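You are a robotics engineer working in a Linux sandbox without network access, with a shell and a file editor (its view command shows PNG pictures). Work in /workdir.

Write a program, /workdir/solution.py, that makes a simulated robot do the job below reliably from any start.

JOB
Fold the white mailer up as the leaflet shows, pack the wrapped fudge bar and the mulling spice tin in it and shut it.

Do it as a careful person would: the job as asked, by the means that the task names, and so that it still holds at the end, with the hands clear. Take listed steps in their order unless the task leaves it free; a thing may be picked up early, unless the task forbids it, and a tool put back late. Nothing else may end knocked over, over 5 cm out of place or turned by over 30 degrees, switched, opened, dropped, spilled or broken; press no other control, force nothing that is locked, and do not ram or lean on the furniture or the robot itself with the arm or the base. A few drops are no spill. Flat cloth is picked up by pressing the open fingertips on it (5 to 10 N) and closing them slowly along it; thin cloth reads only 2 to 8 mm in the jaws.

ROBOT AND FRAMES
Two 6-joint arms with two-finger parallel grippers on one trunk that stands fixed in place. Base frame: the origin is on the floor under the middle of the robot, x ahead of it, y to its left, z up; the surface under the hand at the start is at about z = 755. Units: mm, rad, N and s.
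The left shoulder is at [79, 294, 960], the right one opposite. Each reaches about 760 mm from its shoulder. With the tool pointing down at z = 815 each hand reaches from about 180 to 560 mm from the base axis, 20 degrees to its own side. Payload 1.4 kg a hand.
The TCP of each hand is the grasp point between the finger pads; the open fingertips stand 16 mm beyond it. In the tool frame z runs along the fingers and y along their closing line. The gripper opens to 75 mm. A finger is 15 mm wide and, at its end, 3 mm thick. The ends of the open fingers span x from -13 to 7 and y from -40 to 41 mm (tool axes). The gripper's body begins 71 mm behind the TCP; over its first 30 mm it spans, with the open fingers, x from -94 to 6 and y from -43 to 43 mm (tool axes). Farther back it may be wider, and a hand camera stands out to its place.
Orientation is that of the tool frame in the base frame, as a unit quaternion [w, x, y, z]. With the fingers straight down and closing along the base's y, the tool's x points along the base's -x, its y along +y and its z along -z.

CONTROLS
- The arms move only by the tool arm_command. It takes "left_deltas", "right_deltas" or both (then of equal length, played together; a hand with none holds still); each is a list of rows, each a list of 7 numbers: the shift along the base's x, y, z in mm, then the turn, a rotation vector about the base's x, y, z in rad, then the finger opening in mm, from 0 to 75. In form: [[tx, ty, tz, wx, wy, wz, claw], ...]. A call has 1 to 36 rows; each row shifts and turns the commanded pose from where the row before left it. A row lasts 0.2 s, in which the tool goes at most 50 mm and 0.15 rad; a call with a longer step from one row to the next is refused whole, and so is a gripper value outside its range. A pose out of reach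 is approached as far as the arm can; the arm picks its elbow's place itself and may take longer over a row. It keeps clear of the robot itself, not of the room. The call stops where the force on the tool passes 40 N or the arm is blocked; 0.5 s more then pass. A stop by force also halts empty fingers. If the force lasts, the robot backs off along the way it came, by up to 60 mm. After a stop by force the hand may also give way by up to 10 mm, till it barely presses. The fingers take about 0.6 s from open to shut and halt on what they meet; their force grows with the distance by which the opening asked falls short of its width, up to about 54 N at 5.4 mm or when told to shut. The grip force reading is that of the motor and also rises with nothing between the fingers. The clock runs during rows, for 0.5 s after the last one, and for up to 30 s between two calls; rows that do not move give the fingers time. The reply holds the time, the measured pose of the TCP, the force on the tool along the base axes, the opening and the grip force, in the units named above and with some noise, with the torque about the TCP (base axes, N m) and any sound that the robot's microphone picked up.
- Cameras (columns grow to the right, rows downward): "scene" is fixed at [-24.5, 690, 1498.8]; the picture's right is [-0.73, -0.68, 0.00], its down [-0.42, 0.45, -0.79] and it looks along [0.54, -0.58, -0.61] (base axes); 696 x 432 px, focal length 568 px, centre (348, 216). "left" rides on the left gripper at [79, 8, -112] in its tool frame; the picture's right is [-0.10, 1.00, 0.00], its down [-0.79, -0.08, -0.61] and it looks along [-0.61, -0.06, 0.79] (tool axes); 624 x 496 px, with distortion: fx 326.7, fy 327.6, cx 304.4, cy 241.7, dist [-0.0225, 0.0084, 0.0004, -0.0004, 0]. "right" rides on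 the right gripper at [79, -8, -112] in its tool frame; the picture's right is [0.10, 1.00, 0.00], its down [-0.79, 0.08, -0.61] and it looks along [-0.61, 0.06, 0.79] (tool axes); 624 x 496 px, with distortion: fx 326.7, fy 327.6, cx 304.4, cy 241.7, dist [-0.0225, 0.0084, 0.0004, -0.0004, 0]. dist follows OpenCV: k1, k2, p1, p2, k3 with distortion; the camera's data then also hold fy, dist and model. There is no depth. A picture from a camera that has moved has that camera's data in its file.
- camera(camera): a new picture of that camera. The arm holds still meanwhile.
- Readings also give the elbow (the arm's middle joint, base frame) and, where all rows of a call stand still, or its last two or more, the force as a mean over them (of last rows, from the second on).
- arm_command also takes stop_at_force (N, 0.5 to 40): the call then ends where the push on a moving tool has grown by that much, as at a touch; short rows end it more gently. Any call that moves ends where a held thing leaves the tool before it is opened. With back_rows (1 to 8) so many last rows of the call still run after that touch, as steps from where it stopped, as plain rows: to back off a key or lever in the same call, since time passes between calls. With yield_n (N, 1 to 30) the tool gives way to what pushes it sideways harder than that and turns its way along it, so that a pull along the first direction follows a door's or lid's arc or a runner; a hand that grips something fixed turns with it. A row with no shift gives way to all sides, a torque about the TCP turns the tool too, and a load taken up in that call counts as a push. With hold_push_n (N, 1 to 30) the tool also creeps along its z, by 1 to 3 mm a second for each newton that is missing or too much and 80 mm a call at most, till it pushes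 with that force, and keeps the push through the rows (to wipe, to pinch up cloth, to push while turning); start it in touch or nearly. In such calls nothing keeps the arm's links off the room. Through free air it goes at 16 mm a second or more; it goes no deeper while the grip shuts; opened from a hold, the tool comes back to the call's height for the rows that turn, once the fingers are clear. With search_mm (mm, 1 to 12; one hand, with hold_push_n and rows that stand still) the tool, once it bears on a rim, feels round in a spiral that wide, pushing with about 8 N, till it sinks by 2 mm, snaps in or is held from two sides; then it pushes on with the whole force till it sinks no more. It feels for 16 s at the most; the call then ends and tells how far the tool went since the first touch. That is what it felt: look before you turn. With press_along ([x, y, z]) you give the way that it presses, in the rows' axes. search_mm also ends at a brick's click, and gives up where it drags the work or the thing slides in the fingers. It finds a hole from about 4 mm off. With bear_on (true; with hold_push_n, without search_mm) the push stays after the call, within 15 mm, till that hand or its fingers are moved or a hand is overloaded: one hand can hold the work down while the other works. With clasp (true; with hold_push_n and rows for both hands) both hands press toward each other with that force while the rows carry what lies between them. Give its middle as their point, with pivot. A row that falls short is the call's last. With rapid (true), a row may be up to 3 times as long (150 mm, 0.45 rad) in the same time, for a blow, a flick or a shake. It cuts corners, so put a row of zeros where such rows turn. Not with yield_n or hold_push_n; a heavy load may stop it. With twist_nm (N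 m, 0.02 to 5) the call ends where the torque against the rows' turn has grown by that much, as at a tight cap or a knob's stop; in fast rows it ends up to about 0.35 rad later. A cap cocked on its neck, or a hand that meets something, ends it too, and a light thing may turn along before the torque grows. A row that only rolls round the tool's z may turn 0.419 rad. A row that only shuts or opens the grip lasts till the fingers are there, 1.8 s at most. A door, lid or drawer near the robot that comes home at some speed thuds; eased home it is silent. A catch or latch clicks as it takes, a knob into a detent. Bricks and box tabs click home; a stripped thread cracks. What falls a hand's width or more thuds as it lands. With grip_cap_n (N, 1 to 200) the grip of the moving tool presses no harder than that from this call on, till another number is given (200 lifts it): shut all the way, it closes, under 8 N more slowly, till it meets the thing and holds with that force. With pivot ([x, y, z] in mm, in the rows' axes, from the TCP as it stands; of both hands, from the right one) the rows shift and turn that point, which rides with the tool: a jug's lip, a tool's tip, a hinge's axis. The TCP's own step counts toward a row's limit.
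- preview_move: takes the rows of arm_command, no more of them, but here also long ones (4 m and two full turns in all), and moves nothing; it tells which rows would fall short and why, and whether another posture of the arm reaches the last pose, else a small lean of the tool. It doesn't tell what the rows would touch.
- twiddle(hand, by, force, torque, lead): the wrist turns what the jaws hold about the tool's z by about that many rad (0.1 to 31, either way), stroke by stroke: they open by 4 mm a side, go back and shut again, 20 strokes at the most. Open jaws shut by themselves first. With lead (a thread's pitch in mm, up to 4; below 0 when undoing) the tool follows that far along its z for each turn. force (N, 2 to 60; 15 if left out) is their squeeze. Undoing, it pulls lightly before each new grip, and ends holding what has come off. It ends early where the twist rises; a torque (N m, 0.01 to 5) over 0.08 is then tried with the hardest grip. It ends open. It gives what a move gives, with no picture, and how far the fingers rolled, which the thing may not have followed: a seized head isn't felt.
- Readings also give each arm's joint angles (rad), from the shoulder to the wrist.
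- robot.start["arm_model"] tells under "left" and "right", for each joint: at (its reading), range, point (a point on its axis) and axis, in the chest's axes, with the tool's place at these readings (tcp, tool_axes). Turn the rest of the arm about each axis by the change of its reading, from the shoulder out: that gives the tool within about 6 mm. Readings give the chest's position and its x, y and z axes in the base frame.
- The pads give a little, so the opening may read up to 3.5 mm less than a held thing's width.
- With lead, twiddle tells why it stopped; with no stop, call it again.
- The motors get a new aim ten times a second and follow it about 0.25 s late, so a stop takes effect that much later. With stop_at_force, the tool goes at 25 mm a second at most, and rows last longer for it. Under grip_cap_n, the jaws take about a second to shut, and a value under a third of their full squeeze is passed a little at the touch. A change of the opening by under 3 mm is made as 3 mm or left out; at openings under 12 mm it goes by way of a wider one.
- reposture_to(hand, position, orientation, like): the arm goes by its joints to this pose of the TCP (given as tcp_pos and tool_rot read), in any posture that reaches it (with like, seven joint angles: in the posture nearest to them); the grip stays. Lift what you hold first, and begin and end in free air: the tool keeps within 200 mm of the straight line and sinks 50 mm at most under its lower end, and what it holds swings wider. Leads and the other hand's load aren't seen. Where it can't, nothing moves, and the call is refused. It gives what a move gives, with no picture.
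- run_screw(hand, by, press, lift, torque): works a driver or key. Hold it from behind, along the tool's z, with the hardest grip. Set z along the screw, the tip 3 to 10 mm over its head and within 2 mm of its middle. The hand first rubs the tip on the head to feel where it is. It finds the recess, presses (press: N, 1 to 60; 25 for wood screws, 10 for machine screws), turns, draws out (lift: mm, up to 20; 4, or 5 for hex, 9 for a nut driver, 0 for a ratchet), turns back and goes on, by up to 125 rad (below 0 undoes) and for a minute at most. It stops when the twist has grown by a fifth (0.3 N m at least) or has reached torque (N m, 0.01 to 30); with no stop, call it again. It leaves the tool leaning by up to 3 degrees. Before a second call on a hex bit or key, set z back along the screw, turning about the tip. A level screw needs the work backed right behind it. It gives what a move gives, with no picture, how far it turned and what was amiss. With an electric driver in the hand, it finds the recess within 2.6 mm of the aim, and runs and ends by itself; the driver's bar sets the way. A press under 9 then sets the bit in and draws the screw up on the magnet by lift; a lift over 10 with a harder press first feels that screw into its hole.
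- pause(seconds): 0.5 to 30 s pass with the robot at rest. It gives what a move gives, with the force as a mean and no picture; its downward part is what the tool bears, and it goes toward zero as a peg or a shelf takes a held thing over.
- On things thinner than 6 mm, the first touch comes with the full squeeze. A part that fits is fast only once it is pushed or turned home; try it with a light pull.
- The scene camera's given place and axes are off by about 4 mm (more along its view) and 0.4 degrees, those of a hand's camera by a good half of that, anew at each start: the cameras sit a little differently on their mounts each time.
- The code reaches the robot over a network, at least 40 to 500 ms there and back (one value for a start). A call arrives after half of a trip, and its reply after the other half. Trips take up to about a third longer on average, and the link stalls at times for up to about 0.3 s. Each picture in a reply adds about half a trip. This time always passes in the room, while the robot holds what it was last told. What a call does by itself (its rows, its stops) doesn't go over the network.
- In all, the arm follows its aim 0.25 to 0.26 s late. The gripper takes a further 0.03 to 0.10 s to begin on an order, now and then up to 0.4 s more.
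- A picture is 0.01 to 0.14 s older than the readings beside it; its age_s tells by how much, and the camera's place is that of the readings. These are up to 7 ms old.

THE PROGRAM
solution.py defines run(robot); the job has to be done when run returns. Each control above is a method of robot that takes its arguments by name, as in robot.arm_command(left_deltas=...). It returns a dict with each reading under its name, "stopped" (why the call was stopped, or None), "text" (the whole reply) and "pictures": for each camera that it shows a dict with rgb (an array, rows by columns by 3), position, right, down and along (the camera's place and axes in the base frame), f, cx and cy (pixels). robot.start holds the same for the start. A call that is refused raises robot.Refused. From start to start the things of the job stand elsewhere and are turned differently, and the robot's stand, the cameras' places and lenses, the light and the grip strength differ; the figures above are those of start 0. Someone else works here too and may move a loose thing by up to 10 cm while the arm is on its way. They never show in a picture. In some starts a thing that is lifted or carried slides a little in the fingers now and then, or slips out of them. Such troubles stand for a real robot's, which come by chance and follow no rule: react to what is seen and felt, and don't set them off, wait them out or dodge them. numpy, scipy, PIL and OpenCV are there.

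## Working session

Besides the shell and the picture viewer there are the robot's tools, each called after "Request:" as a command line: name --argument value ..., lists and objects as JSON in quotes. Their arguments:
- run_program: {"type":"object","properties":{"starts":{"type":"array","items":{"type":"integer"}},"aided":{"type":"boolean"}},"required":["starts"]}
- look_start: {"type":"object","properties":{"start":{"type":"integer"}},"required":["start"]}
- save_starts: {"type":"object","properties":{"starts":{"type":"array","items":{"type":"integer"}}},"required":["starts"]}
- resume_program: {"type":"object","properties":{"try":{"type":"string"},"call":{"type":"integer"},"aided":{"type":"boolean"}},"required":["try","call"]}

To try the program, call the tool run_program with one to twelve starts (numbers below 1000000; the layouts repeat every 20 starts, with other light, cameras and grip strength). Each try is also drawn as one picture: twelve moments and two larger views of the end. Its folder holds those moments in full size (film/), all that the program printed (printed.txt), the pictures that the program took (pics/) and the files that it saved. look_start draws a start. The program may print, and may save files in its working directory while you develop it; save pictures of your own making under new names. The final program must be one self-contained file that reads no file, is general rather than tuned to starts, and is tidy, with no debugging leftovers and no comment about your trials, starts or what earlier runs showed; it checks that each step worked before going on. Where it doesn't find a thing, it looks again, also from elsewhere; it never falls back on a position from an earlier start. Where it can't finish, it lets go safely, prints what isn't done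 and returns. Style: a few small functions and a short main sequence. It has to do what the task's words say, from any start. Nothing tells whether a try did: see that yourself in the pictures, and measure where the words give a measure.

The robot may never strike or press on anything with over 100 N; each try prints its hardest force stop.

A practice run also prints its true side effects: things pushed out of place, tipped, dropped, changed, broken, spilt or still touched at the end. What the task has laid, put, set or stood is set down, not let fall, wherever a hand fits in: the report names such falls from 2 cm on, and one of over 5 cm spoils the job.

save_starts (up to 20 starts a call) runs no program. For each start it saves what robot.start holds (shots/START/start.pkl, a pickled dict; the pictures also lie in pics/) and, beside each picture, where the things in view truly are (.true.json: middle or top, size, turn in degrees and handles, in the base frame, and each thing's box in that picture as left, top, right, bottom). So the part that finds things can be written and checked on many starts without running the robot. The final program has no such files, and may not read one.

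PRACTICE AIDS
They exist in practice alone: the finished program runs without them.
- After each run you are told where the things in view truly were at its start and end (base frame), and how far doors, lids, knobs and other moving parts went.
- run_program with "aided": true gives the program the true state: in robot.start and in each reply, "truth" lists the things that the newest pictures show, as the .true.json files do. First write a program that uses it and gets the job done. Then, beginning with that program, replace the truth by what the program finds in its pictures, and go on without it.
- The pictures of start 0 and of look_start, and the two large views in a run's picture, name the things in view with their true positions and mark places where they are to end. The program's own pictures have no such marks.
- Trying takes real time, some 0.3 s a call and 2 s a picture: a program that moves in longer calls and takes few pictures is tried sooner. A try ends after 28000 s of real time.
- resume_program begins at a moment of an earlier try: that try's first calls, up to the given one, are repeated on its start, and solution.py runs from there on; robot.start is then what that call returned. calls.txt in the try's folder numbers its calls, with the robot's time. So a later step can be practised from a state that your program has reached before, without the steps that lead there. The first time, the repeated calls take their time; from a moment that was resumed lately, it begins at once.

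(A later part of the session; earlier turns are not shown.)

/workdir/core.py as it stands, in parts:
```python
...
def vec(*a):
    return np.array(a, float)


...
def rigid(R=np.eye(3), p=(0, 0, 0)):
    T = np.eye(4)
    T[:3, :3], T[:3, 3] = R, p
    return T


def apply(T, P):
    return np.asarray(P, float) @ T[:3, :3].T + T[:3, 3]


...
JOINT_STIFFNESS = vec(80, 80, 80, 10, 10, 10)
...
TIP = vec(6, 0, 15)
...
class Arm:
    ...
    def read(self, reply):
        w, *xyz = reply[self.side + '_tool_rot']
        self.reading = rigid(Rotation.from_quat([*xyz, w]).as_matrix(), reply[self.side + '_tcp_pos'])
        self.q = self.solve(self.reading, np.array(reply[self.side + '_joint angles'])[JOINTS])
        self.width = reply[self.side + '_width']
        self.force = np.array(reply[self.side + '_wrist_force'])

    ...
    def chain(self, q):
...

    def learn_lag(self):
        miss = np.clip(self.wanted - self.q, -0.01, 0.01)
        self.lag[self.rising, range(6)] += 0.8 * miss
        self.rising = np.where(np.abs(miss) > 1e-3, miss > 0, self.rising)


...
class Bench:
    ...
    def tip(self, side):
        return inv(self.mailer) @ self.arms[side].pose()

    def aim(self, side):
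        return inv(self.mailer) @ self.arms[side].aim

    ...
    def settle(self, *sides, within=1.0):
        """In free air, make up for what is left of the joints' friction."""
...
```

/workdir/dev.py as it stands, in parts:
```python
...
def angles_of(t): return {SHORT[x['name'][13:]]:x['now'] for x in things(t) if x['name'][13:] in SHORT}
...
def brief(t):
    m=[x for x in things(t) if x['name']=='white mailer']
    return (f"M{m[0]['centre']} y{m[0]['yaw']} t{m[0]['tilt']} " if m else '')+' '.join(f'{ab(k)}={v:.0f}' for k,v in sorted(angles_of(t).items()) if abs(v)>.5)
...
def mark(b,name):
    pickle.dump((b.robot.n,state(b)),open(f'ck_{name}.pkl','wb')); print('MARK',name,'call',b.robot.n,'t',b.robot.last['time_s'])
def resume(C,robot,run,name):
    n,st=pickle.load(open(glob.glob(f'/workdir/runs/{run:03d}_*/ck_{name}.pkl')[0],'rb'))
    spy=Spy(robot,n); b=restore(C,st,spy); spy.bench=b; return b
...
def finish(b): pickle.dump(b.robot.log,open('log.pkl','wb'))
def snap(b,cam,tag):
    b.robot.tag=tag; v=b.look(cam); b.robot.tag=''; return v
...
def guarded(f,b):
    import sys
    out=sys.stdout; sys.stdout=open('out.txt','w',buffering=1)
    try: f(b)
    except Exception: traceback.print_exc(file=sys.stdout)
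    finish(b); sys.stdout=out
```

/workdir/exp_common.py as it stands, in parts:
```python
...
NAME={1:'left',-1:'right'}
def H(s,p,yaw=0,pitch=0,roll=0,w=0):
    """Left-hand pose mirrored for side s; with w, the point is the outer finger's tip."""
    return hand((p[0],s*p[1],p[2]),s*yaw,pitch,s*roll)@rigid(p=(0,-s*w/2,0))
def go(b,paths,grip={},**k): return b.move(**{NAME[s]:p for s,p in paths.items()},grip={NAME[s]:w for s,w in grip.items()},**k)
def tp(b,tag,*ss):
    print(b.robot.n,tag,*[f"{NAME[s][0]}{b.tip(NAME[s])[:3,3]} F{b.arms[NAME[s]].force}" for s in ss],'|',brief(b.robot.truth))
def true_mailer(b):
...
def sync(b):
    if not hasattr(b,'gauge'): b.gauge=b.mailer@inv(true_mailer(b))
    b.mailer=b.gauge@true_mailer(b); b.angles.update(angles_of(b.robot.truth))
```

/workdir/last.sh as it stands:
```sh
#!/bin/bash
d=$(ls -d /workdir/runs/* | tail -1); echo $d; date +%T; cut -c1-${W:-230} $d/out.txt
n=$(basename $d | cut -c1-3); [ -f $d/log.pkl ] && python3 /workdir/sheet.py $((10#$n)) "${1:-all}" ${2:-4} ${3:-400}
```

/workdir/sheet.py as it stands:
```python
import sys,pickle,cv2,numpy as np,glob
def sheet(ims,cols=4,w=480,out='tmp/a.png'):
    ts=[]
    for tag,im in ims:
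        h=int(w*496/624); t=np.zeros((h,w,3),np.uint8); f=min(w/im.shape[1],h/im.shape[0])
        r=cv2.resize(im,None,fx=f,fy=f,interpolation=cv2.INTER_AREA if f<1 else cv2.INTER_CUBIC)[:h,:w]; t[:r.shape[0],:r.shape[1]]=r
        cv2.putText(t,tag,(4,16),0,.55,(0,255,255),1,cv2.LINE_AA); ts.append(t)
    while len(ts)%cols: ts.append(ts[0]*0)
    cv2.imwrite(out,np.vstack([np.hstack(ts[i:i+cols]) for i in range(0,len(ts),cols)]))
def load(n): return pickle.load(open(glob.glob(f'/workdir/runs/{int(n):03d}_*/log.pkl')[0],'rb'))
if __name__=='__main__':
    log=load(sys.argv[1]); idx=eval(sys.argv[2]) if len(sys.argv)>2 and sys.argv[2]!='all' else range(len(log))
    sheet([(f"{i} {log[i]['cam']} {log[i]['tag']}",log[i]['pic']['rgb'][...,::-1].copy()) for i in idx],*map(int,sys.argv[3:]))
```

```bash
cd /workdir && ./last.sh "range(9,17)" 4 400
```

```text
/workdir/runs/015_start1
19:16:38
err [ 0.1 -1.8 -0.2] [ 0.8 -0.5 -0.1] 2
mount [-3.4 -0.8 -1. ] [np.float64(0.9461538461538461), np.float64(0.30433416170373184)]
left 0 329 [0.4 0.4 0.2 0.1 0.2 0.1]
err [1.7 0.4 0.4] [ 0.   0.3 -0.5] 7
left 1 400 [0.2 0.2 0.2 0.1 0.1 0.1]
err [ 0.2  0.4 -0.6] [ 0.2  0.4 -0.6] 9
left 2 307 [0.3 0.2 0.4 0.1 0.1 0.1]
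err [1.4 0.2 0.9] [0.2 0.6 0.4] 12
left 3 484 [0.2 0.2 0.2 0.1 0.1 0.1]
err [-0.3 -0.   0. ] [-0.3 -0.   0. ] 15
mount [-1.4 -2.8 -1.6] [np.float64(0.9538461538461539), np.float64(0.289734333532844)]
right 0 336 [0.4 0.4 0.2 0.1 0.2 0.1]
err [-0.1  0.4 -0.5] [-0.1  0.4 -0.5] 17
right 1 412 [0.2 0.2 0.2 0.1 0.1 0.1]
err [1.4 0.6 0.4] [2.7 0.6 1.4] 22
right 2 297 [0.4 0.2 0.4 0.1 0.1 0.1]
err [0.2 0.2 0.3] [0.2 0.2 0.3] 24
right 3 511 [0.2 0.2 0.2 0.1 0.1 0.1]
[[ 0.6 -0.2 -0.9  0.6 -0.1  0.2]
 [-0.3  0.1 -0.2 -0.6  0.2 -0.3]
 [-0.1 -0.5  0.6  0.6  0.1 -0.3]
 [-0.1  1.2  0.8 -0.9  0.  -0.3]
 [-0.   0.3 -1.1 -0.3 -0.2 -0.7]
 [-0.4 -0.1  0.   0.2  0.3  0.4]
 [-0.5  0.1  0.2 -0.6 -0.1  0.1]
 [ 1.  -0.8  1.5  0.7  0.3  0.5]]
[323.5  87.1 755. ] [0.  0.  1.6] [array([-2.4, -0.5,  0.5,  1.7, -0.9, -1. ]), array([ 1.1, -0.6,  0.9, -2. , -0.2,  3.7])]
MARK cal call 27 t 39.1
31 pre r[ 176.9 -118.6   14.7] F[ 1.   0.2 -0.8] l[170.7  49.6  10.3] F[0.3 0.3 0.9] | M[325.0, 80.0, 756.0] y-90.0 t0 
32 hold l[167.7  50.    2.7] F[-1.2  0.2 15.2] | M[325.0, 80.0, 757.0] y-90.0 t0 
34 push r[ 173.5 -105.6    8.2] F[-4.4 -8.1  3.6] | M[325.0, 80.0, 757.0] y-90.0 t0 
35 lift 10 r[ 174.5 -106.2   13.3] F[-0.2 -3.7 -2.7] | M[325.0, 80.0, 757.0] y-90.0 t0 RW=5
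36 lift 25 r[ 174.1 -105.2   19.3] F[ 1.9 -3.7 -2. ] | M[325.0, 80.0, 757.0] y-90.0 t0 RW=12
37 lift 40 r[165.9 -80.1  29.1] F[-3.3 -3.1  0.2] | M[325.0, 80.0, 757.0] y-90.0 t0 
38 lift 50 r[166.2 -78.1  36.6] F[-2.6 -1.6  0.1] | M[325.0, 80.0, 757.0] y-90.0 t0 
39 off r[ 174.7 -120.3   17.3] F[ 2.8  2.  -0.7] | M[325.0, 80.0, 757.0] y-90.0 t0 
42 hold l[-13.4  31.5   3.3] F[-1.2 -0.6 17.1] | M[325.0, 80.0, 756.0] y-90.0 t0 
MARK wing call 43 t 65.0
46 under r[ 171.5 -113.3    5.6] F[-3.9 -1.2  1. ] | M[325.0, 80.0, 756.0] y-90.0 t0 
48 10 r[ 168.4 -107.9   14.3] F[ 2.  -0.6 -1.2] | M[325.0, 80.0, 756.0] y-90.0 t0 
49 20 r[162.2 -99.2  34.4] F[ 4.3  0.4 -2.1] | M[325.0, 80.0, 756.0] y-90.0 t0 
50 30 r[154.6 -91.1  53.3] F[ 3.1  1.2 -1.2] | M[325.0, 80.0, 756.0] y-90.0 t0 
52 45 r[134.5 -78.4  74.8] F[ 1.6  0.1 -0.9] | M[325.0, 80.0, 756.0] y-90.0 t0 
53 60 r[110.  -69.3  89.4] F[5.2 0.9 0. ] | M[325.0, 80.0, 756.0] y-90.0 t0 
55 75 r[ 82.  -61.3  92. ] F[ 5.5  1.3 -1.4] | M[325.0, 80.0, 756.0] y-90.0 t0 
56 90 r[ 58.3 -59.2  87.2] F[ 2.2 -0.7 -0.3] | M[325.0, 80.0, 756.0] y-90.0 t0 
57 100 r[ 44.2 -58.6  82.6] F[ 3.6  0.6 -1.1] | M[325.0, 80.0, 756.0] y-90.0 t0 
59 off r[ 138.9 -150.4   53.9] F[-0.9  0.2 -1. ] | M[325.0, 80.0, 756.0] y-90.0 t0 
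MARK back1 call 60 t 88.3
```

View /workdir/tmp/a.png

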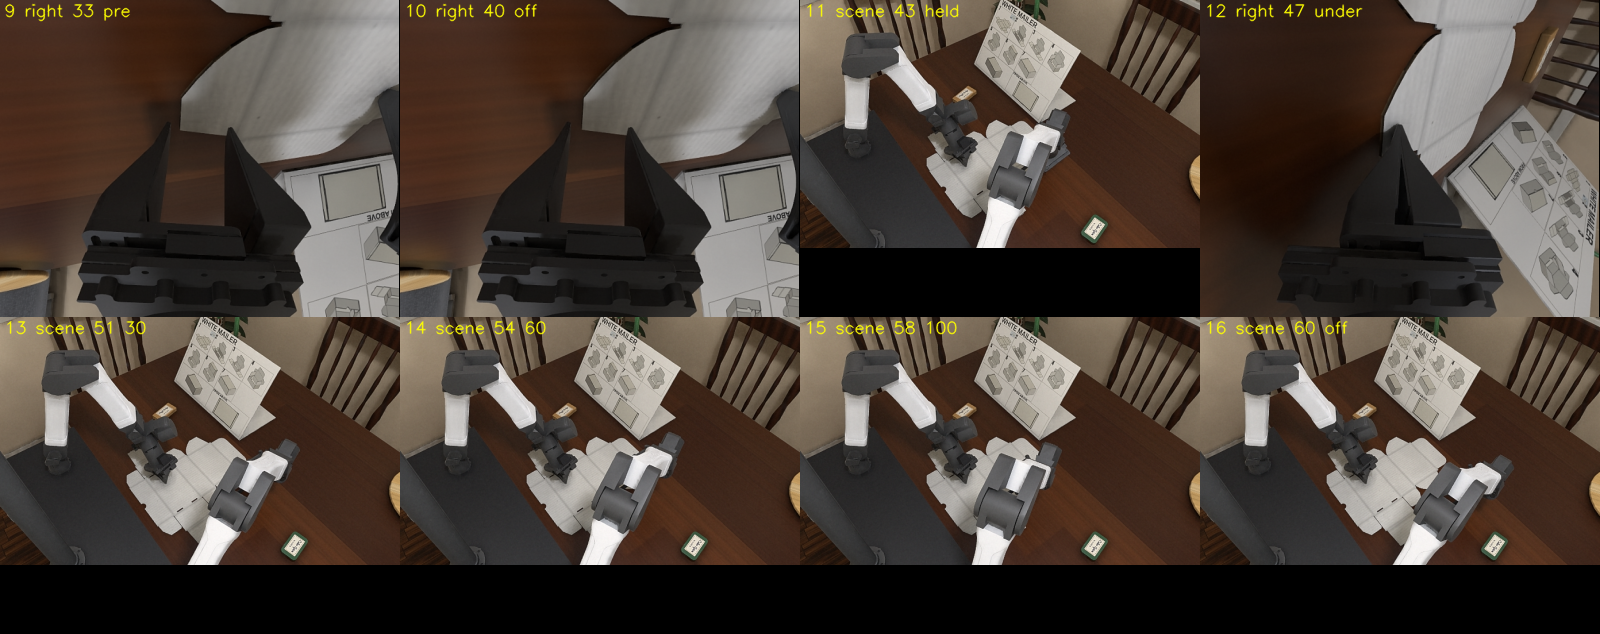

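```bash
cd /workdir && cat > solution.py <<'E'
import sys; sys.path.insert(0,'/workdir')
from exp_common import *
def main(b):
    s=-1; w=40; h=NAME[s]
    def K(p): return H(-s,p,-30,25)
    go(b,{s:[H(s,(176,140,40),0,20,-14,w)],-s:[K((170,50,50))]},{s:w,-s:0})
    go(b,{-s:[K((170,50,10))]}); go(b,{-s:[K((170,50,3)),(K((170,50,3)),(0,0,-16))]},step=5); tp(b,'hold',-s)
    for pitch,roll,Fy,top in((20,-14,6,22),(20,-14,9,22),(8,-14,6,22),(20,-7,7,22),(20,-14,8,50)):
        def L(a,gap=0,dz=0): t=np.radians(a); return H(s,(176,77.3+54*np.cos(t)+gap,54*np.sin(t)+dz+1),0,pitch,roll,w)
        go(b,{s:[L(0,7,10)]}); b.settle(h)
        go(b,{s:[L(0,6),(L(0,5),(0,0,-2)),(L(0),(0,-s*Fy,-3))]},step=4); out=[]
        def rec(): p=(b.tip(h)@rigid(p=(0,s*w/2,0)))[:3,3]; out.append(f"{p} {angles_of(b.robot.truth)['right wing']:.0f}")
        rec()
        for a in range(4,top+1,6):
            go(b,{s:[(L(a),(0,-s*Fy*np.interp(a,[0,15,50],[1,1,.3]),0))]},step=3); rec()
        go(b,{s:[L(top-5),L(10,15)]},step=10); rec(); print(pitch,roll,Fy,' | '.join(out),brief(b.robot.truth))
def run(robot): guarded(main,resume(C,robot,15,'cal'))
E
```

```text
(no output)
```

Request:
resume_program --try "015_start1" --call 27 --aided true

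```text
start 1: the program ran to its end; ended at 110 s after 53 calls; force stops 0; side effects: gift box lid is still touched; picture: runs/016_start1/film.png
truly, at the start (base frame, mm): white mailer middle [325.0, 80.0, 756.0], turned -90.0 degrees; wrapped fudge bar middle [493.0, 380.0, 764.0], turned 13.0 degrees; white mailer inside top [329.0, 80.0, 758.0], turned -90.0 degrees; mulling spice tin middle [490.0, -304.0, 764.0], turned -168.0 degrees; white mailer left inner wall middle [325.0, 266.0, 756.0], turned to 0.0 degrees (shut 90.0, open 0.0); white mailer left wall top middle [325.0, 233.0, 756.0], turned to 0.0 degrees (shut 90.0, open 0.0); white mailer right inner wall middle [325.0, -106.0, 756.0], turned to 0.0 degrees (shut 90.0, open 0.0); white mailer left front ear middle [242.0, 189.0, 756.0], turned to -0.0 degrees (shut 90.0, open 0.0); white mailer left outer wall middle [325.0, 199.0, 756.0], turned to -0.0 degrees (shut 90.0, open 0.0); white mailer right wall top middle [325.0, -73.0, 756.0], turned to 0.0 degrees (shut 90.0, open 0.0); white mailer left back ear middle [408.0, 189.0, 756.0], turned to 0.0 degrees (shut 90.0, open 0.0); white mailer right outer wall middle [325.0, -39.0, 756.0], turned to -0.0 degrees (shut 90.0, open 0.0)
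truly, at the end (base frame, mm): white mailer middle [325.0, 80.0, 757.0], turned -90.0 degrees; wrapped fudge bar middle [493.0, 380.0, 764.0], turned 13.0 degrees; white mailer inside top [329.0, 80.0, 758.0], turned -90.0 degrees; mulling spice tin middle [490.0, -304.0, 764.0], turned -168.0 degrees; white mailer right lid wing middle [493.0, -18.0, 764.0], turned to 18.3 degrees (shut 90.0, open 0.0); white mailer lid middle [493.0, 81.0, 756.0], turned to 0.0 degrees (shut 90.0, open 0.0); white mailer left lid wing middle [493.0, 180.0, 757.0], turned to 0.2 degrees (shut 90.0, open 0.0); white mailer tuck flap middle [572.0, 81.0, 757.0], turned to 0.1 degrees (shut 90.0, open 0.0); white mailer back wall middle [410.0, 80.0, 756.0], turned to -0.0 degrees (shut 90.0, open 0.0); white mailer right back ear middle [409.0, -28.0, 757.0], turned to 0.0 degrees (shut 90.0, open 0.0); white mailer left back ear middle [408.0, 189.0, 757.0], turned to 0.1 degrees (shut 90.0, open 0.0); white mailer right outer wall middle [326.0, -39.0, 757.0], turned to -0.0 degrees (shut 90.0, open 0.0); white mailer left outer wall middle [325.0, 199.0, 757.0], turned to 0.0 degrees (shut 90.0, open 0.0); white mailer left wall top middle [325.0, 233.0, 757.0], turned to -0.0 degrees (shut 90.0, open 0.0); white mailer left inner wall middle [325.0, 266.0, 757.0], turned to -0.0 degrees (shut 90.0, open 0.0); white mailer front wall middle [241.0, 80.0, 757.0], turned to -0.0 degrees (shut 90.0, open 0.0)
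truly, parts that move: white mailer left inner wall turns from 90 (shut) to 0 (open) degrees: 0 at the start, 0 to 0 on the way, -0 at the end; white mailer left wall top turns from 90 (shut) to 0 (open) degrees: 0 at the start, 0 to 0 on the way, -0 at the end; white mailer right inner wall turns from 90 (shut) to 0 (open) degrees: 0 at the start, 0 to 0 on the way, -0 at the end; white mailer left front ear turns from 90 (shut) to 0 (open) degrees: -0 at the start, -0 to -0 on the way, -0 at the end; white mailer left outer wall turns from 90 (shut) to 0 (open) degrees: -0 at the start, -0 to -0 on the way, 0 at the end; white mailer right wall top turns from 90 (shut) to 0 (open) degrees: 0 at the start, 0 to 0 on the way, 0 at the end; white mailer left back ear turns from 90 (shut) to 0 (open) degrees: 0 at the start, 0 to 0.1 on the way, 0.1 at the end; white mailer right outer wall turns from 90 (shut) to 0 (open) degrees: -0 at the start, -0 to -0 on the way, -0 at the end
```

```bash
cd /workdir && cat runs/016*/out.txt
```

```text
30 hold l[166.8  51.1   2.1] F[-0.7  1.6 16.7] | M[325.0, 80.0, 757.0] y-90.0 t0 
20 -14 6 [ 176.7 -124.9    2.8] -0 | [ 177.5 -124.6    4.1] 0 | [ 177.5 -124.6    8.8] 5 | [ 177.4 -124.    12.6] 10 | [ 177.4 -123.8   17.5] 15 | [ 174.4 -145.3    7.8] 0 M[325.0, 80.0, 757.0] y-90.0 t0 
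20 -14 9 [ 174.7 -123.3    2.7] -0 | [ 175.6 -123.     4. ] 0 | [ 175.4 -123.     8.7] 5 | [ 175.6 -122.3   14.2] 11 | [ 176.1 -121.9   19.1] 17 | [ 174.2 -145.6    5.6] 2 M[325.0, 80.0, 757.0] y-90.0 t0 RW=2
8 -14 6 [ 175.6 -124.3    2.9] 1 | [ 176.5 -124.3    4.1] 1 | [ 176.4 -124.1    7.5] 5 | [ 176.8 -123.8   11.2] 9 | [ 176.6 -123.5   15.8] 14 | [ 175.1 -146.2    9. ] 3 M[325.0, 80.0, 757.0] y-90.0 t0 RW=3
20 -7 7 [ 173.4 -123.8    2.7] 2 | [ 174.3 -123.6    4. ] 3 | [ 174.6 -123.3    7.7] 7 | [ 174.4 -122.9   11.7] 12 | [ 174.7 -122.4   17. ] 17 | [ 175.1 -147.     8.2] 3 M[325.0, 80.0, 757.0] y-90.0 t0 RW=3
20 -14 8 [ 173.1 -123.4    3. ] 2 | [ 173.9 -123.2    7. ] 5 | [ 174.1 -123.     9. ] 7 | [ 174.3 -122.5   14.1] 13 | [ 174.1 -121.7   18.6] 18 | [ 174.4 -120.1   24.6] 25 | [ 174.2 -117.4   30.5] 33 | [ 174.1 -116.7   31.8] 35 | [ 174.3 -111.5   38.4] 45 | [ 176.6 -145.8   12.4] 18 M[325.0, 80.0, 757.0] y-90.0 t0 RW=18
```

```bash
cd /workdir && python3 - <<'E'
s=open('dev.py').read()
s=s.replace("    finish(b); sys.stdout=out","    mark(b,'end'); finish(b); sys.stdout=out")
open('dev.py','w').write(s)
E
cat > solution.py <<'E'
import sys; sys.path.insert(0,'/workdir')
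from exp_common import *
def main(b):
    s=-1; w=40; h=NAME[s]
    def K(p): return H(-s,p,-30,25)
    def L(a,gap=0,dz=0): t=np.radians(a); return H(s,(176,77.3+54*np.cos(t)+gap,54*np.sin(t)+dz+1),0,20,-14,w)
    go(b,{s:[L(0,7,40)],-s:[K((170,50,50))]},{s:w,-s:0})
    go(b,{-s:[K((170,50,10)),K((170,50,3)),(K((170,50,3)),(0,0,-16))],s:[L(0,7,10)]},step=10); b.settle(h)
    go(b,{s:[L(0,6),(L(0,5),(0,0,-2)),(L(0),(0,-s*7,-3))]+[(L(a),(0,-s*7*np.interp(a,[0,15,50],[1,1,.3]),0)) for a in range(4,53,6)]},step=3); tp(b,'lift',s)
    go(b,{s:[L(45),L(15,15)]},step=10); tp(b,'off',s)
    def K(p): return H(-s,p,-80,35)
    go(b,{-s:[b.aim(NAME[-s]),H(-s,(170,50,50),-30,25),K((-10,30,40)),K((-10,30,10))]}); go(b,{-s:[K((-10,30,3)),(K((-10,30,3)),(0,0,-14))]},step=5); sync(b); tp(b,'hold',-s)
    snap(b,'scene','held'); mark(b,'wing')
    def U(a,r,y,under=5):
        t=np.radians(a); return H(s,(54+r*np.cos(t)+under*np.sin(t),y,r*np.sin(t)-under*np.cos(t)+1.5),0,0,-48)
    go(b,{s:[H(s,(172,150,30),0,0,-48),H(s,(172,140,5),0,0,-48)]},{s:0}); b.settle(NAME[s]); go(b,{s:[H(s,(172,116,3),0,0,-48)]},step=6); tp(b,'under',s); snap(b,NAME[s],'under')
    for a,r,y in((10,118,108),(20,116,100),(30,114,92),(45,110,80),(60,105,70),(75,95,62),(90,85,60),(100,80,60)):
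        go(b,{s:[U(a,r,y)]},step=6); tp(b,f'{a}',s)
        if a in(30,60,100): snap(b,'scene',f'{a}')
    go(b,{s:[U(80,85,60),U(60,95,65),U(45,100,80),U(35,100,150)]},step=15); tp(b,'off',s); snap(b,'scene','off')
def run(robot): guarded(main,resume(C,robot,15,'cal'))
E
```

```text
(no output)
```

Request:
resume_program --try "015_start1" --call 27 --aided true

```text
start 1: the program ran to its end; ended at 87 s after 27 calls; force stops 0; side effects: gift box is still touched; picture: runs/017_start1/film.png
truly, at the start (base frame, mm): white mailer middle [325.0, 80.0, 756.0], turned -90.0 degrees; wrapped fudge bar middle [493.0, 380.0, 764.0], turned 13.0 degrees; white mailer inside top [329.0, 80.0, 758.0], turned -90.0 degrees; mulling spice tin middle [490.0, -304.0, 764.0], turned -168.0 degrees; white mailer left inner wall middle [325.0, 266.0, 756.0], turned to 0.0 degrees (shut 90.0, open 0.0); white mailer left wall top middle [325.0, 233.0, 756.0], turned to 0.0 degrees (shut 90.0, open 0.0); white mailer right inner wall middle [325.0, -106.0, 756.0], turned to 0.0 degrees (shut 90.0, open 0.0); white mailer left front ear middle [242.0, 189.0, 756.0], turned to -0.0 degrees (shut 90.0, open 0.0); white mailer left outer wall middle [325.0, 199.0, 756.0], turned to -0.0 degrees (shut 90.0, open 0.0); white mailer right wall top middle [325.0, -73.0, 756.0], turned to 0.0 degrees (shut 90.0, open 0.0); white mailer left back ear middle [408.0, 189.0, 756.0], turned to 0.0 degrees (shut 90.0, open 0.0); white mailer right outer wall middle [325.0, -39.0, 756.0], turned to -0.0 degrees (shut 90.0, open 0.0)
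truly, at the end (base frame, mm): white mailer middle [325.0, 80.0, 756.0], turned -90.0 degrees; wrapped fudge bar middle [493.0, 380.0, 764.0], turned 13.0 degrees; white mailer inside top [329.0, 80.0, 758.0], turned -90.0 degrees; mulling spice tin middle [490.0, -304.0, 764.0], turned -168.0 degrees; white mailer front wall middle [241.0, 80.0, 757.0], turned to 0.0 degrees (shut 90.0, open 0.0); white mailer left outer wall middle [325.0, 199.0, 756.0], turned to 0.0 degrees (shut 90.0, open 0.0); white mailer right lid wing middle [493.0, -19.0, 757.0], turned to 1.7 degrees (shut 90.0, open 0.0); white mailer left front ear middle [242.0, 189.0, 757.0], turned to 0.0 degrees (shut 90.0, open 0.0); white mailer right back ear middle [409.0, -29.0, 757.0], turned to 0.0 degrees (shut 90.0, open 0.0); white mailer back wall middle [410.0, 80.0, 756.0], turned to 0.0 degrees (shut 90.0, open 0.0); white mailer left wall top middle [325.0, 233.0, 757.0], turned to -0.0 degrees (shut 90.0, open 0.0); white mailer left back ear middle [408.0, 189.0, 757.0], turned to 0.1 degrees (shut 90.0, open 0.0); white mailer left inner wall middle [325.0, 266.0, 757.0], turned to -0.0 degrees (shut 90.0, open 0.0); white mailer right outer wall middle [326.0, -39.0, 756.0], turned to 0.0 degrees (shut 90.0, open 0.0); white mailer right wall top middle [326.0, -73.0, 757.0], turned to -0.0 degrees (shut 90.0, open 0.0); white mailer right front ear middle [242.0, -29.0, 757.0], turned to 0.0 degrees (shut 90.0, open 0.0)
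truly, parts that move: white mailer left inner wall turns from 90 (shut) to 0 (open) degrees: 0 at the start, 0 to 0 on the way, -0 at the end; white mailer left wall top turns from 90 (shut) to 0 (open) degrees: 0 at the start, 0 to 0 on the way, -0 at the end; white mailer right inner wall turns from 90 (shut) to 0 (open) degrees: 0 at the start, 0 to 0 on the way, -0 at the end; white mailer left front ear turns from 90 (shut) to 0 (open) degrees: -0 at the start, -0 to -0 on the way, 0 at the end; white mailer left outer wall turns from 90 (shut) to 0 (open) degrees: -0 at the start, -0 to -0 on the way, 0 at the end; white mailer right wall top turns from 90 (shut) to 0 (open) degrees: 0 at the start, 0 to 0 on the way, -0 at the end; white mailer left back ear turns from 90 (shut) to 0 (open) degrees: 0 at the start, 0 to 0.1 on the way, 0.1 at the end; white mailer right outer wall turns from 90 (shut) to 0 (open) degrees: -0 at the start, -0 to -0 on the way, 0 at the end
```

```bash
cd /workdir && ./last.sh all 3 520
```

```text
/workdir/runs/017_start1
19:22:22
31 lift r[178.4 -77.3  54.1] F[-2.7 -2.3  1.3] | M[325.0, 80.0, 757.0] y-90.0 t0 RW=2
32 off r[ 174.6 -125.8   17.3] F[ 3.1  2.5 -0.8] | M[325.0, 80.0, 757.0] y-90.0 t0 RW=2
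34 hold l[-13.7  31.7   3.5] F[-0.1  0.8 20.1] | M[325.0, 80.0, 756.0] y-90.0 t0 RW=2
MARK wing call 35 t 60.6
40 under r[ 172.9 -125.7    4.9] F[-4.  -4.6  1.3] | M[325.0, 80.0, 756.0] y-90.0 t0 
42 10 r[ 168.4 -105.4   15.4] F[ 4.4  1.1 -2.4] | M[325.0, 80.0, 756.0] y-90.0 t0 RW=2
43 20 r[ 162.7 -100.2   34. ] F[-2.2 -1.3 -0.7] | M[325.0, 80.0, 756.0] y-90.0 t0 RW=2
44 30 r[155.  -90.3  53.2] F[ 3.4  0.2 -0.9] | M[325.0, 80.0, 756.0] y-90.0 t0 RW=2
46 45 r[134.8 -78.7  76.7] F[ 4.2  1.2 -0.8] | M[325.0, 80.0, 756.0] y-90.0 t0 RW=2
47 60 r[110.5 -68.9  91.2] F[ 3.4  0.6 -0.1] | M[325.0, 80.0, 756.0] y-90.0 t0 RW=2
49 75 r[ 82.3 -61.4  93. ] F[ 3.6  0.8 -0.4] | M[325.0, 80.0, 756.0] y-90.0 t0 RW=2
50 90 r[ 57.7 -59.3  88.9] F[ 2.1 -0.3  0. ] | M[325.0, 80.0, 756.0] y-90.0 t0 RW=2
51 100 r[ 43.8 -59.7  83.1] F[ 2.6  1.5 -0.8] | M[325.0, 80.0, 756.0] y-90.0 t0 RW=2
53 off r[ 140.5 -150.5   55.7] F[2.1 0.  0.1] | M[325.0, 80.0, 756.0] y-90.0 t0 RW=2
MARK end call 54 t 86.1
```

View /workdir/tmp/a.png

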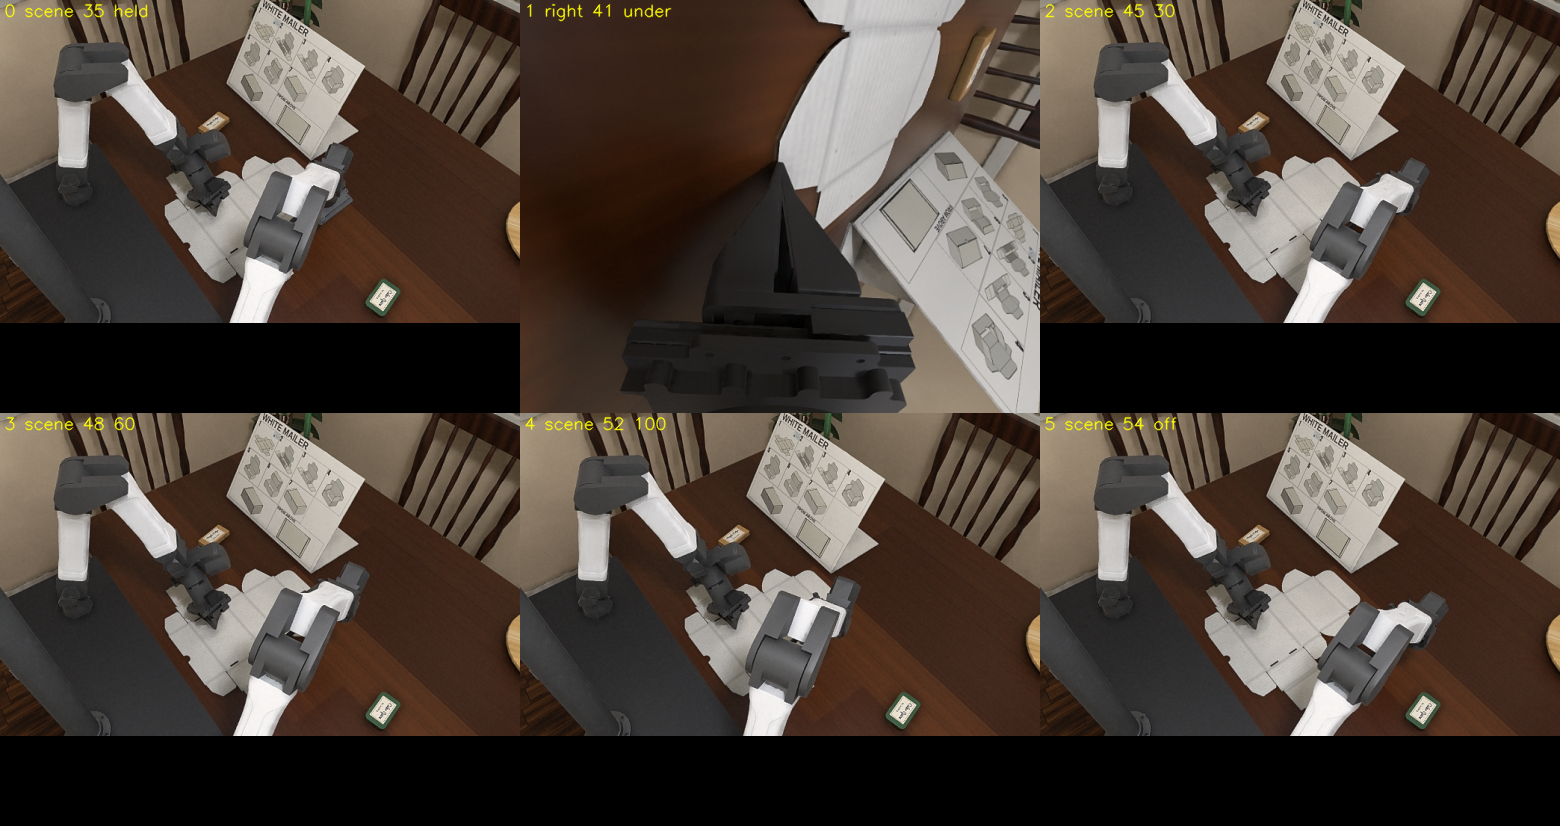

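```bash
cd /workdir && cat >> exp_common.py <<'E'
def hold(b,s,T,force=15,both={}):
    h=NAME[s]
    go(b,{s:[rigid(p=(0,0,30))@T,rigid(p=(0,0,7))@T],**both},{s:0}); go(b,{s:[T,(T,(0,0,-force))]},step=5)
def unhold(b,s,up=60):
    T=b.aim(NAME[s]); go(b,{s:[T,rigid(p=(0,0,up))@T]})
def peel(b,s,hinge,out,radius,R,top=50,push=7,name=None,w=40):
    h=NAME[s]; hinge,out=vec(*hinge,1),vec(*out,0); off=rigid(p=(0,w/2*np.sign(-R[:3,1]@out),0))
    def L(a,gap=0,dz=0): t=np.radians(a); return rigid(R[:3,:3],hinge+out*(radius*np.cos(t)+gap)+(0,0,radius*np.sin(t)+dz))@off
    def P(a): return (L(a),-out*push*np.interp(a,[0,20,50],[1,1,.3]))
    for k in range(4):
        go(b,{s:[L(0,9,25),L(0,7,8)]},{s:w}); b.settle(h)
        go(b,{s:[L(0,5),(L(0,4),(0,0,-2)),(L(0),-out*push+(0,0,-3))]},step=4); log=[]
        def lead(): d=(b.tip(h)-b.aim(h))[:3,3]; log.append(f"{d} {brief(b.robot.truth).split('t0')[-1]}"); return -d@out
        lead()
        for lo,hi in((2,20),(20,35),(35,top)):
            go(b,{s:[P(a) for a in np.linspace(lo,hi,4)]},step=3)
            if lead()>16: break
        else:
            go(b,{s:[L(top-5),L(top-20,12)]},step=10); lead(); print('peel ok',*log,sep=' | '); return True
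        go(b,{s:[L(hi,0,15)]}); print('peel slip',*log,sep=' | ')
E
cat > solution.py <<'E'
import sys; sys.path.insert(0,'/workdir')
from exp_common import *
def main(b):
    s=-1; h=NAME[s]
    hold(b,-s,H(-s,(170,50,3),-30,25))
    peel(b,s,(176,s*77.3),(0,s),54,H(s,(0,0,0),0,20,-14))
    unhold(b,-s); hold(b,-s,H(-s,(-10,30,3),-80,35)); sync(b); tp(b,'hold',-s)
    snap(b,'scene','held'); mark(b,'wing')
    def U(a,r,y,under=5):
        t=np.radians(a); return H(s,(54+r*np.cos(t)+under*np.sin(t),y,r*np.sin(t)-under*np.cos(t)+1.5),0,0,-48)
    go(b,{s:[H(s,(172,150,30),0,0,-48),H(s,(172,140,5),0,0,-48)]},{s:0}); b.settle(NAME[s]); go(b,{s:[H(s,(172,116,3),0,0,-48)]},step=6); tp(b,'under',s); snap(b,NAME[s],'under')
    for a,r,y in((10,118,108),(20,116,100),(30,114,92),(45,110,80),(60,105,70),(75,95,62),(90,85,60),(100,80,60)):
        go(b,{s:[U(a,r,y)]},step=6); tp(b,f'{a}',s)
        if a in(30,60,100): snap(b,'scene',f'{a}')
    go(b,{s:[U(80,85,60),U(60,95,65),U(45,100,80),U(35,100,150)]},step=15); tp(b,'off',s); snap(b,'scene','off')
def run(robot): guarded(main,resume(C,robot,15,'cal'))
E
```

```text
(no output)
```

Request:
resume_program --try "015_start1" --call 27 --aided true

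```text
start 1: the program ran to its end; ended at 100 s after 37 calls; force stops 0; side effects: gift box is still touched; picture: runs/018_start1/film.png
truly, at the start (base frame, mm): white mailer middle [325.0, 80.0, 756.0], turned -90.0 degrees; wrapped fudge bar middle [493.0, 380.0, 764.0], turned 13.0 degrees; white mailer inside top [329.0, 80.0, 758.0], turned -90.0 degrees; mulling spice tin middle [490.0, -304.0, 764.0], turned -168.0 degrees; white mailer left inner wall middle [325.0, 266.0, 756.0], turned to 0.0 degrees (shut 90.0, open 0.0); white mailer left wall top middle [325.0, 233.0, 756.0], turned to 0.0 degrees (shut 90.0, open 0.0); white mailer right inner wall middle [325.0, -106.0, 756.0], turned to 0.0 degrees (shut 90.0, open 0.0); white mailer left front ear middle [242.0, 189.0, 756.0], turned to -0.0 degrees (shut 90.0, open 0.0); white mailer left outer wall middle [325.0, 199.0, 756.0], turned to -0.0 degrees (shut 90.0, open 0.0); white mailer right wall top middle [325.0, -73.0, 756.0], turned to 0.0 degrees (shut 90.0, open 0.0); white mailer left back ear middle [408.0, 189.0, 756.0], turned to 0.0 degrees (shut 90.0, open 0.0); white mailer right outer wall middle [325.0, -39.0, 756.0], turned to -0.0 degrees (shut 90.0, open 0.0)
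truly, at the end (base frame, mm): white mailer middle [325.0, 80.0, 756.0], turned -90.0 degrees; wrapped fudge bar middle [493.0, 380.0, 764.0], turned 13.0 degrees; white mailer inside top [329.0, 80.0, 758.0], turned -90.0 degrees; mulling spice tin middle [490.0, -304.0, 764.0], turned -168.0 degrees; white mailer front wall middle [241.0, 80.0, 757.0], turned to 0.0 degrees (shut 90.0, open 0.0); white mailer right lid wing middle [493.0, -15.0, 769.0], turned to 34.6 degrees (shut 90.0, open 0.0); white mailer left outer wall middle [325.0, 199.0, 756.0], turned to 0.0 degrees (shut 90.0, open 0.0); white mailer right back ear middle [408.0, -29.0, 757.0], turned to 0.0 degrees (shut 90.0, open 0.0); white mailer left front ear middle [242.0, 189.0, 757.0], turned to 0.0 degrees (shut 90.0, open 0.0); white mailer back wall middle [410.0, 80.0, 757.0], turned to 0.1 degrees (shut 90.0, open 0.0); white mailer left wall top middle [325.0, 233.0, 757.0], turned to -0.0 degrees (shut 90.0, open 0.0); white mailer left back ear middle [408.0, 189.0, 757.0], turned to 0.1 degrees (shut 90.0, open 0.0); white mailer left inner wall middle [325.0, 266.0, 757.0], turned to -0.0 degrees (shut 90.0, open 0.0); white mailer right outer wall middle [325.0, -39.0, 756.0], turned to 0.0 degrees (shut 90.0, open 0.0); white mailer right wall top middle [325.0, -73.0, 757.0], turned to -0.0 degrees (shut 90.0, open 0.0); white mailer right inner wall middle [325.0, -106.0, 757.0], turned to -0.0 degrees (shut 90.0, open 0.0)
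truly, parts that move: white mailer left inner wall turns from 90 (shut) to 0 (open) degrees: 0 at the start, 0 to 0 on the way, -0 at the end; white mailer left wall top turns from 90 (shut) to 0 (open) degrees: 0 at the start, 0 to 0 on the way, -0 at the end; white mailer right inner wall turns from 90 (shut) to 0 (open) degrees: 0 at the start, 0 to 0 on the way, -0 at the end; white mailer left front ear turns from 90 (shut) to 0 (open) degrees: -0 at the start, -0 to -0 on the way, 0 at the end; white mailer left outer wall turns from 90 (shut) to 0 (open) degrees: -0 at the start, -0 to -0 on the way, 0 at the end; white mailer right wall top turns from 90 (shut) to 0 (open) degrees: 0 at the start, 0 to 0 on the way, -0 at the end; white mailer left back ear turns from 90 (shut) to 0 (open) degrees: 0 at the start, 0 to 0.1 on the way, 0.1 at the end; white mailer right outer wall turns from 90 (shut) to 0 (open) degrees: -0 at the start, -0 to -0 on the way, 0 at the end
```

```bash
cd /workdir && W=300 ./last.sh all 3 520
```

```text
/workdir/runs/018_start1
19:25:14
peel slip | [-2.2  6.8  2.4]   | [-1.6  5.  -3.1]  RW=14 | [ 1.3 27.  10.2]  RW=2
peel ok | [-1.5  7.   2.2]  RW=2 | [-1.2  5.3 -2.4]  RW=16 | [-0.9  3.8 -1.2]  RW=34 | [-0.6 -1.2 -5.1]  RW=44 | [-0.  -0.4 -3.2]  RW=18
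44 hold l[-13.9  32.2   3.3] F[ 0.2  0.2 19.9] | M[325.0, 80.0, 756.0] y-90.0 t0 RW=18
MARK wing call 45 t 74.5
50 under r[ 169.6 -116.5    3.3] F[-5.4 -1.1  2.4] | M[325.0, 80.0, 756.0] y-90.0 t0 RW=18
52 10 r[ 170.1 -111.3   13.7] F[ 3.7 -1.4 -1.4] | M[325.0, 80.0, 756.0] y-90.0 t0 RW=31
53 20 r[ 166.3 -106.    30.6] F[ 4.4 -0.7 -2.4] | M[325.0, 80.0, 756.0] y-90.0 t0 back=4 lid=2 RW=41
54 30 r[160.2 -98.9  47. ] F[ 8.1 -0.4 -1.4] | M[325.0, 80.0, 756.0] y-90.0 t0 back=8 lid=4 RW=52
56 45 r[137.3 -80.6  72.9] F[ 3.2  0.5 -1.1] | M[325.0, 80.0, 756.0] y-90.0 t0 RW=35
57 60 r[111.3 -70.6  88.6] F[ 3.5  1.6 -0.8] | M[325.0, 80.0, 756.0] y-90.0 t0 RW=35
59 75 r[ 82.7 -61.9  93. ] F[ 3.8  0.8 -0.5] | M[325.0, 80.0, 756.0] y-90.0 t0 RW=35
60 90 r[ 59.2 -60.2  87. ] F[ 4.8  0.5 -0.4] | M[325.0, 80.0, 756.0] y-90.0 t0 RW=35
61 100 r[ 45.4 -60.9  81.8] F[ 2.4  0.7 -1. ] | M[325.0, 80.0, 756.0] y-90.0 t0 RW=35
63 off r[ 137.6 -150.1   52.8] F[-4.8  0.1  0. ] | M[325.0, 80.0, 756.0] y-90.0 t0 RW=35
MARK end call 64 t 99.4
```

View /workdir/tmp/a.png

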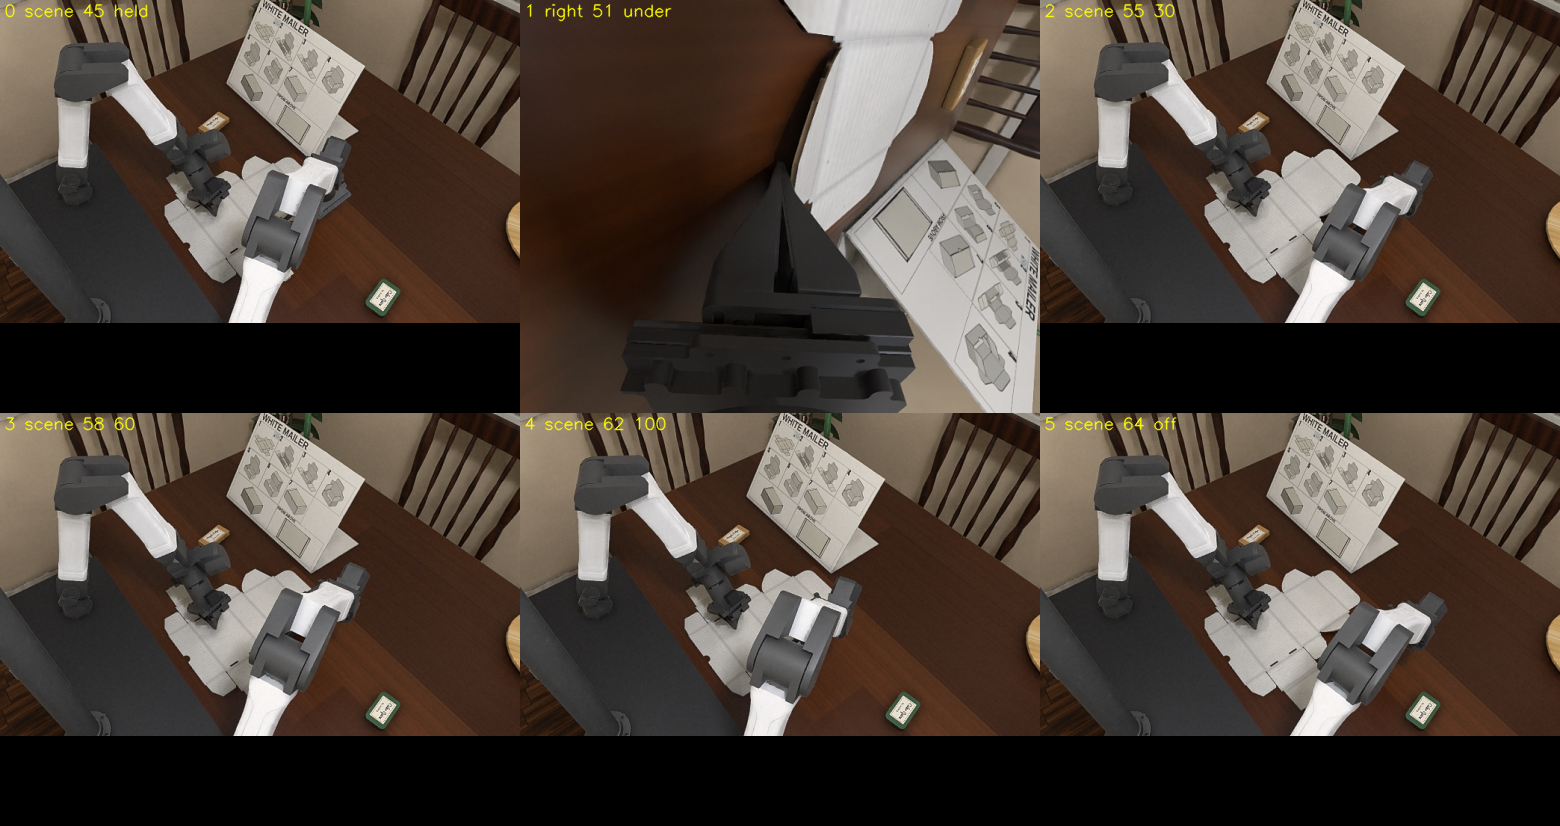

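```bash
cd /workdir && python3 - <<'E'
s=open('core.py').read()
s=s.replace('''    def learn_lag(self):''','''    def felt(self):
        """The force that the fingertips exert, from how far the joints trail."""
        T, points, axes = self.chain(self.q)
        bend = np.cross(axes, apply(T, TIP) - points) / 1000 / JOINT_STIFFNESS[:, None]
        return np.linalg.lstsq(bend, self.loaded - self.q, rcond=None)[0]

    def learn_lag(self):''')
open('core.py','w').write(s)
s=open('exp_common.py').read()
s=s.replace("F{b.arms[NAME[s]].force}","F{b.arms[NAME[s]].felt()}")
open('exp_common.py','w').write(s)
E
cat > solution.py <<'E'
import sys; sys.path.insert(0,'/workdir')
from exp_common import *
def main(b):
    s=-1; h=NAME[s]
    def U(a,r,y,under=5):
        t=np.radians(a); return H(s,(54+r*np.cos(t)+under*np.sin(t),y,r*np.sin(t)-under*np.cos(t)+1.5),0,0,-52)
    go(b,{s:[H(s,(180,150,30),0,0,-52),H(s,(180,140,5),0,0,-52)]},{s:0}); b.settle(NAME[s]); go(b,{s:[H(s,(180,114,3),0,0,-52)]},step=6); tp(b,'under',s)
    for a,r,y in((7,126,110),(12,126,107),(18,126,106),(24,126,105),(30,126,104),(38,126,102),(45,126,100),(60,122,96),(75,115,85),(90,100,70),(100,90,60)):
        go(b,{s:[U(a,r,y)]},step=6); tp(b,f'{a}',s)
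        if a in(30,60,100): snap(b,'scene',f'{a}')
    go(b,{s:[U(80,95,70),U(60,100,75),U(45,100,90),U(35,100,150)]},step=15); tp(b,'off',s); snap(b,'scene','off')
def run(robot): guarded(main,resume(C,robot,18,'wing'))
E
```

```text
(no output)
```

Request:
resume_program --try "018_start1" --call 45 --aided true

```text
start 1: the program ran to its end; ended at 104 s after 21 calls; force stops 0; side effects: gift box is still touched; picture: runs/019_start1/film.png
truly, at the start (base frame, mm): white mailer middle [325.0, 80.0, 756.0], turned -90.0 degrees; wrapped fudge bar middle [493.0, 380.0, 764.0], turned 13.0 degrees; white mailer inside top [329.0, 80.0, 758.0], turned -90.0 degrees; mulling spice tin middle [490.0, -304.0, 764.0], turned -168.0 degrees; white mailer left inner wall middle [325.0, 266.0, 756.0], turned to 0.0 degrees (shut 90.0, open 0.0); white mailer left wall top middle [325.0, 233.0, 756.0], turned to 0.0 degrees (shut 90.0, open 0.0); white mailer right inner wall middle [325.0, -106.0, 756.0], turned to 0.0 degrees (shut 90.0, open 0.0); white mailer left front ear middle [242.0, 189.0, 756.0], turned to -0.0 degrees (shut 90.0, open 0.0); white mailer left outer wall middle [325.0, 199.0, 756.0], turned to -0.0 degrees (shut 90.0, open 0.0); white mailer right wall top middle [325.0, -73.0, 756.0], turned to 0.0 degrees (shut 90.0, open 0.0); white mailer left back ear middle [408.0, 189.0, 756.0], turned to 0.0 degrees (shut 90.0, open 0.0); white mailer right outer wall middle [325.0, -39.0, 756.0], turned to -0.0 degrees (shut 90.0, open 0.0)
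truly, at the end (base frame, mm): white mailer middle [325.0, 80.0, 756.0], turned -90.0 degrees; wrapped fudge bar middle [493.0, 380.0, 764.0], turned 13.0 degrees; white mailer inside top [329.0, 80.0, 758.0], turned -90.0 degrees; mulling spice tin middle [490.0, -304.0, 764.0], turned -168.0 degrees; white mailer front wall middle [241.0, 80.0, 757.0], turned to 0.0 degrees (shut 90.0, open 0.0); white mailer left outer wall middle [325.0, 199.0, 756.0], turned to 0.0 degrees (shut 90.0, open 0.0); white mailer right lid wing middle [493.0, -18.0, 766.0], turned to 23.1 degrees (shut 90.0, open 0.0); white mailer left front ear middle [242.0, 189.0, 757.0], turned to 0.0 degrees (shut 90.0, open 0.0); white mailer back wall middle [410.0, 80.0, 756.0], turned to 0.0 degrees (shut 90.0, open 0.0); white mailer right back ear middle [408.0, -29.0, 757.0], turned to 0.0 degrees (shut 90.0, open 0.0); white mailer left wall top middle [325.0, 233.0, 757.0], turned to -0.0 degrees (shut 90.0, open 0.0); white mailer left back ear middle [408.0, 189.0, 757.0], turned to 0.1 degrees (shut 90.0, open 0.0); white mailer left inner wall middle [325.0, 266.0, 757.0], turned to -0.0 degrees (shut 90.0, open 0.0); white mailer right outer wall middle [325.0, -39.0, 756.0], turned to 0.0 degrees (shut 90.0, open 0.0); white mailer right front ear middle [242.0, -29.0, 757.0], turned to 0.0 degrees (shut 90.0, open 0.0); white mailer right wall top middle [325.0, -73.0, 757.0], turned to -0.0 degrees (shut 90.0, open 0.0)
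truly, parts that move: white mailer left inner wall turns from 90 (shut) to 0 (open) degrees: 0 at the start, 0 to 0 on the way, -0 at the end; white mailer left wall top turns from 90 (shut) to 0 (open) degrees: 0 at the start, 0 to 0 on the way, -0 at the end; white mailer right inner wall turns from 90 (shut) to 0 (open) degrees: 0 at the start, 0 to 0 on the way, -0 at the end; white mailer left front ear turns from 90 (shut) to 0 (open) degrees: -0 at the start, -0 to -0 on the way, 0 at the end; white mailer left outer wall turns from 90 (shut) to 0 (open) degrees: -0 at the start, -0 to -0 on the way, 0 at the end; white mailer right wall top turns from 90 (shut) to 0 (open) degrees: 0 at the start, 0 to 0 on the way, -0 at the end; white mailer left back ear turns from 90 (shut) to 0 (open) degrees: 0 at the start, 0 to 0.1 on the way, 0.1 at the end; white mailer right outer wall turns from 90 (shut) to 0 (open) degrees: -0 at the start, -0 to -0 on the way, 0 at the end
```

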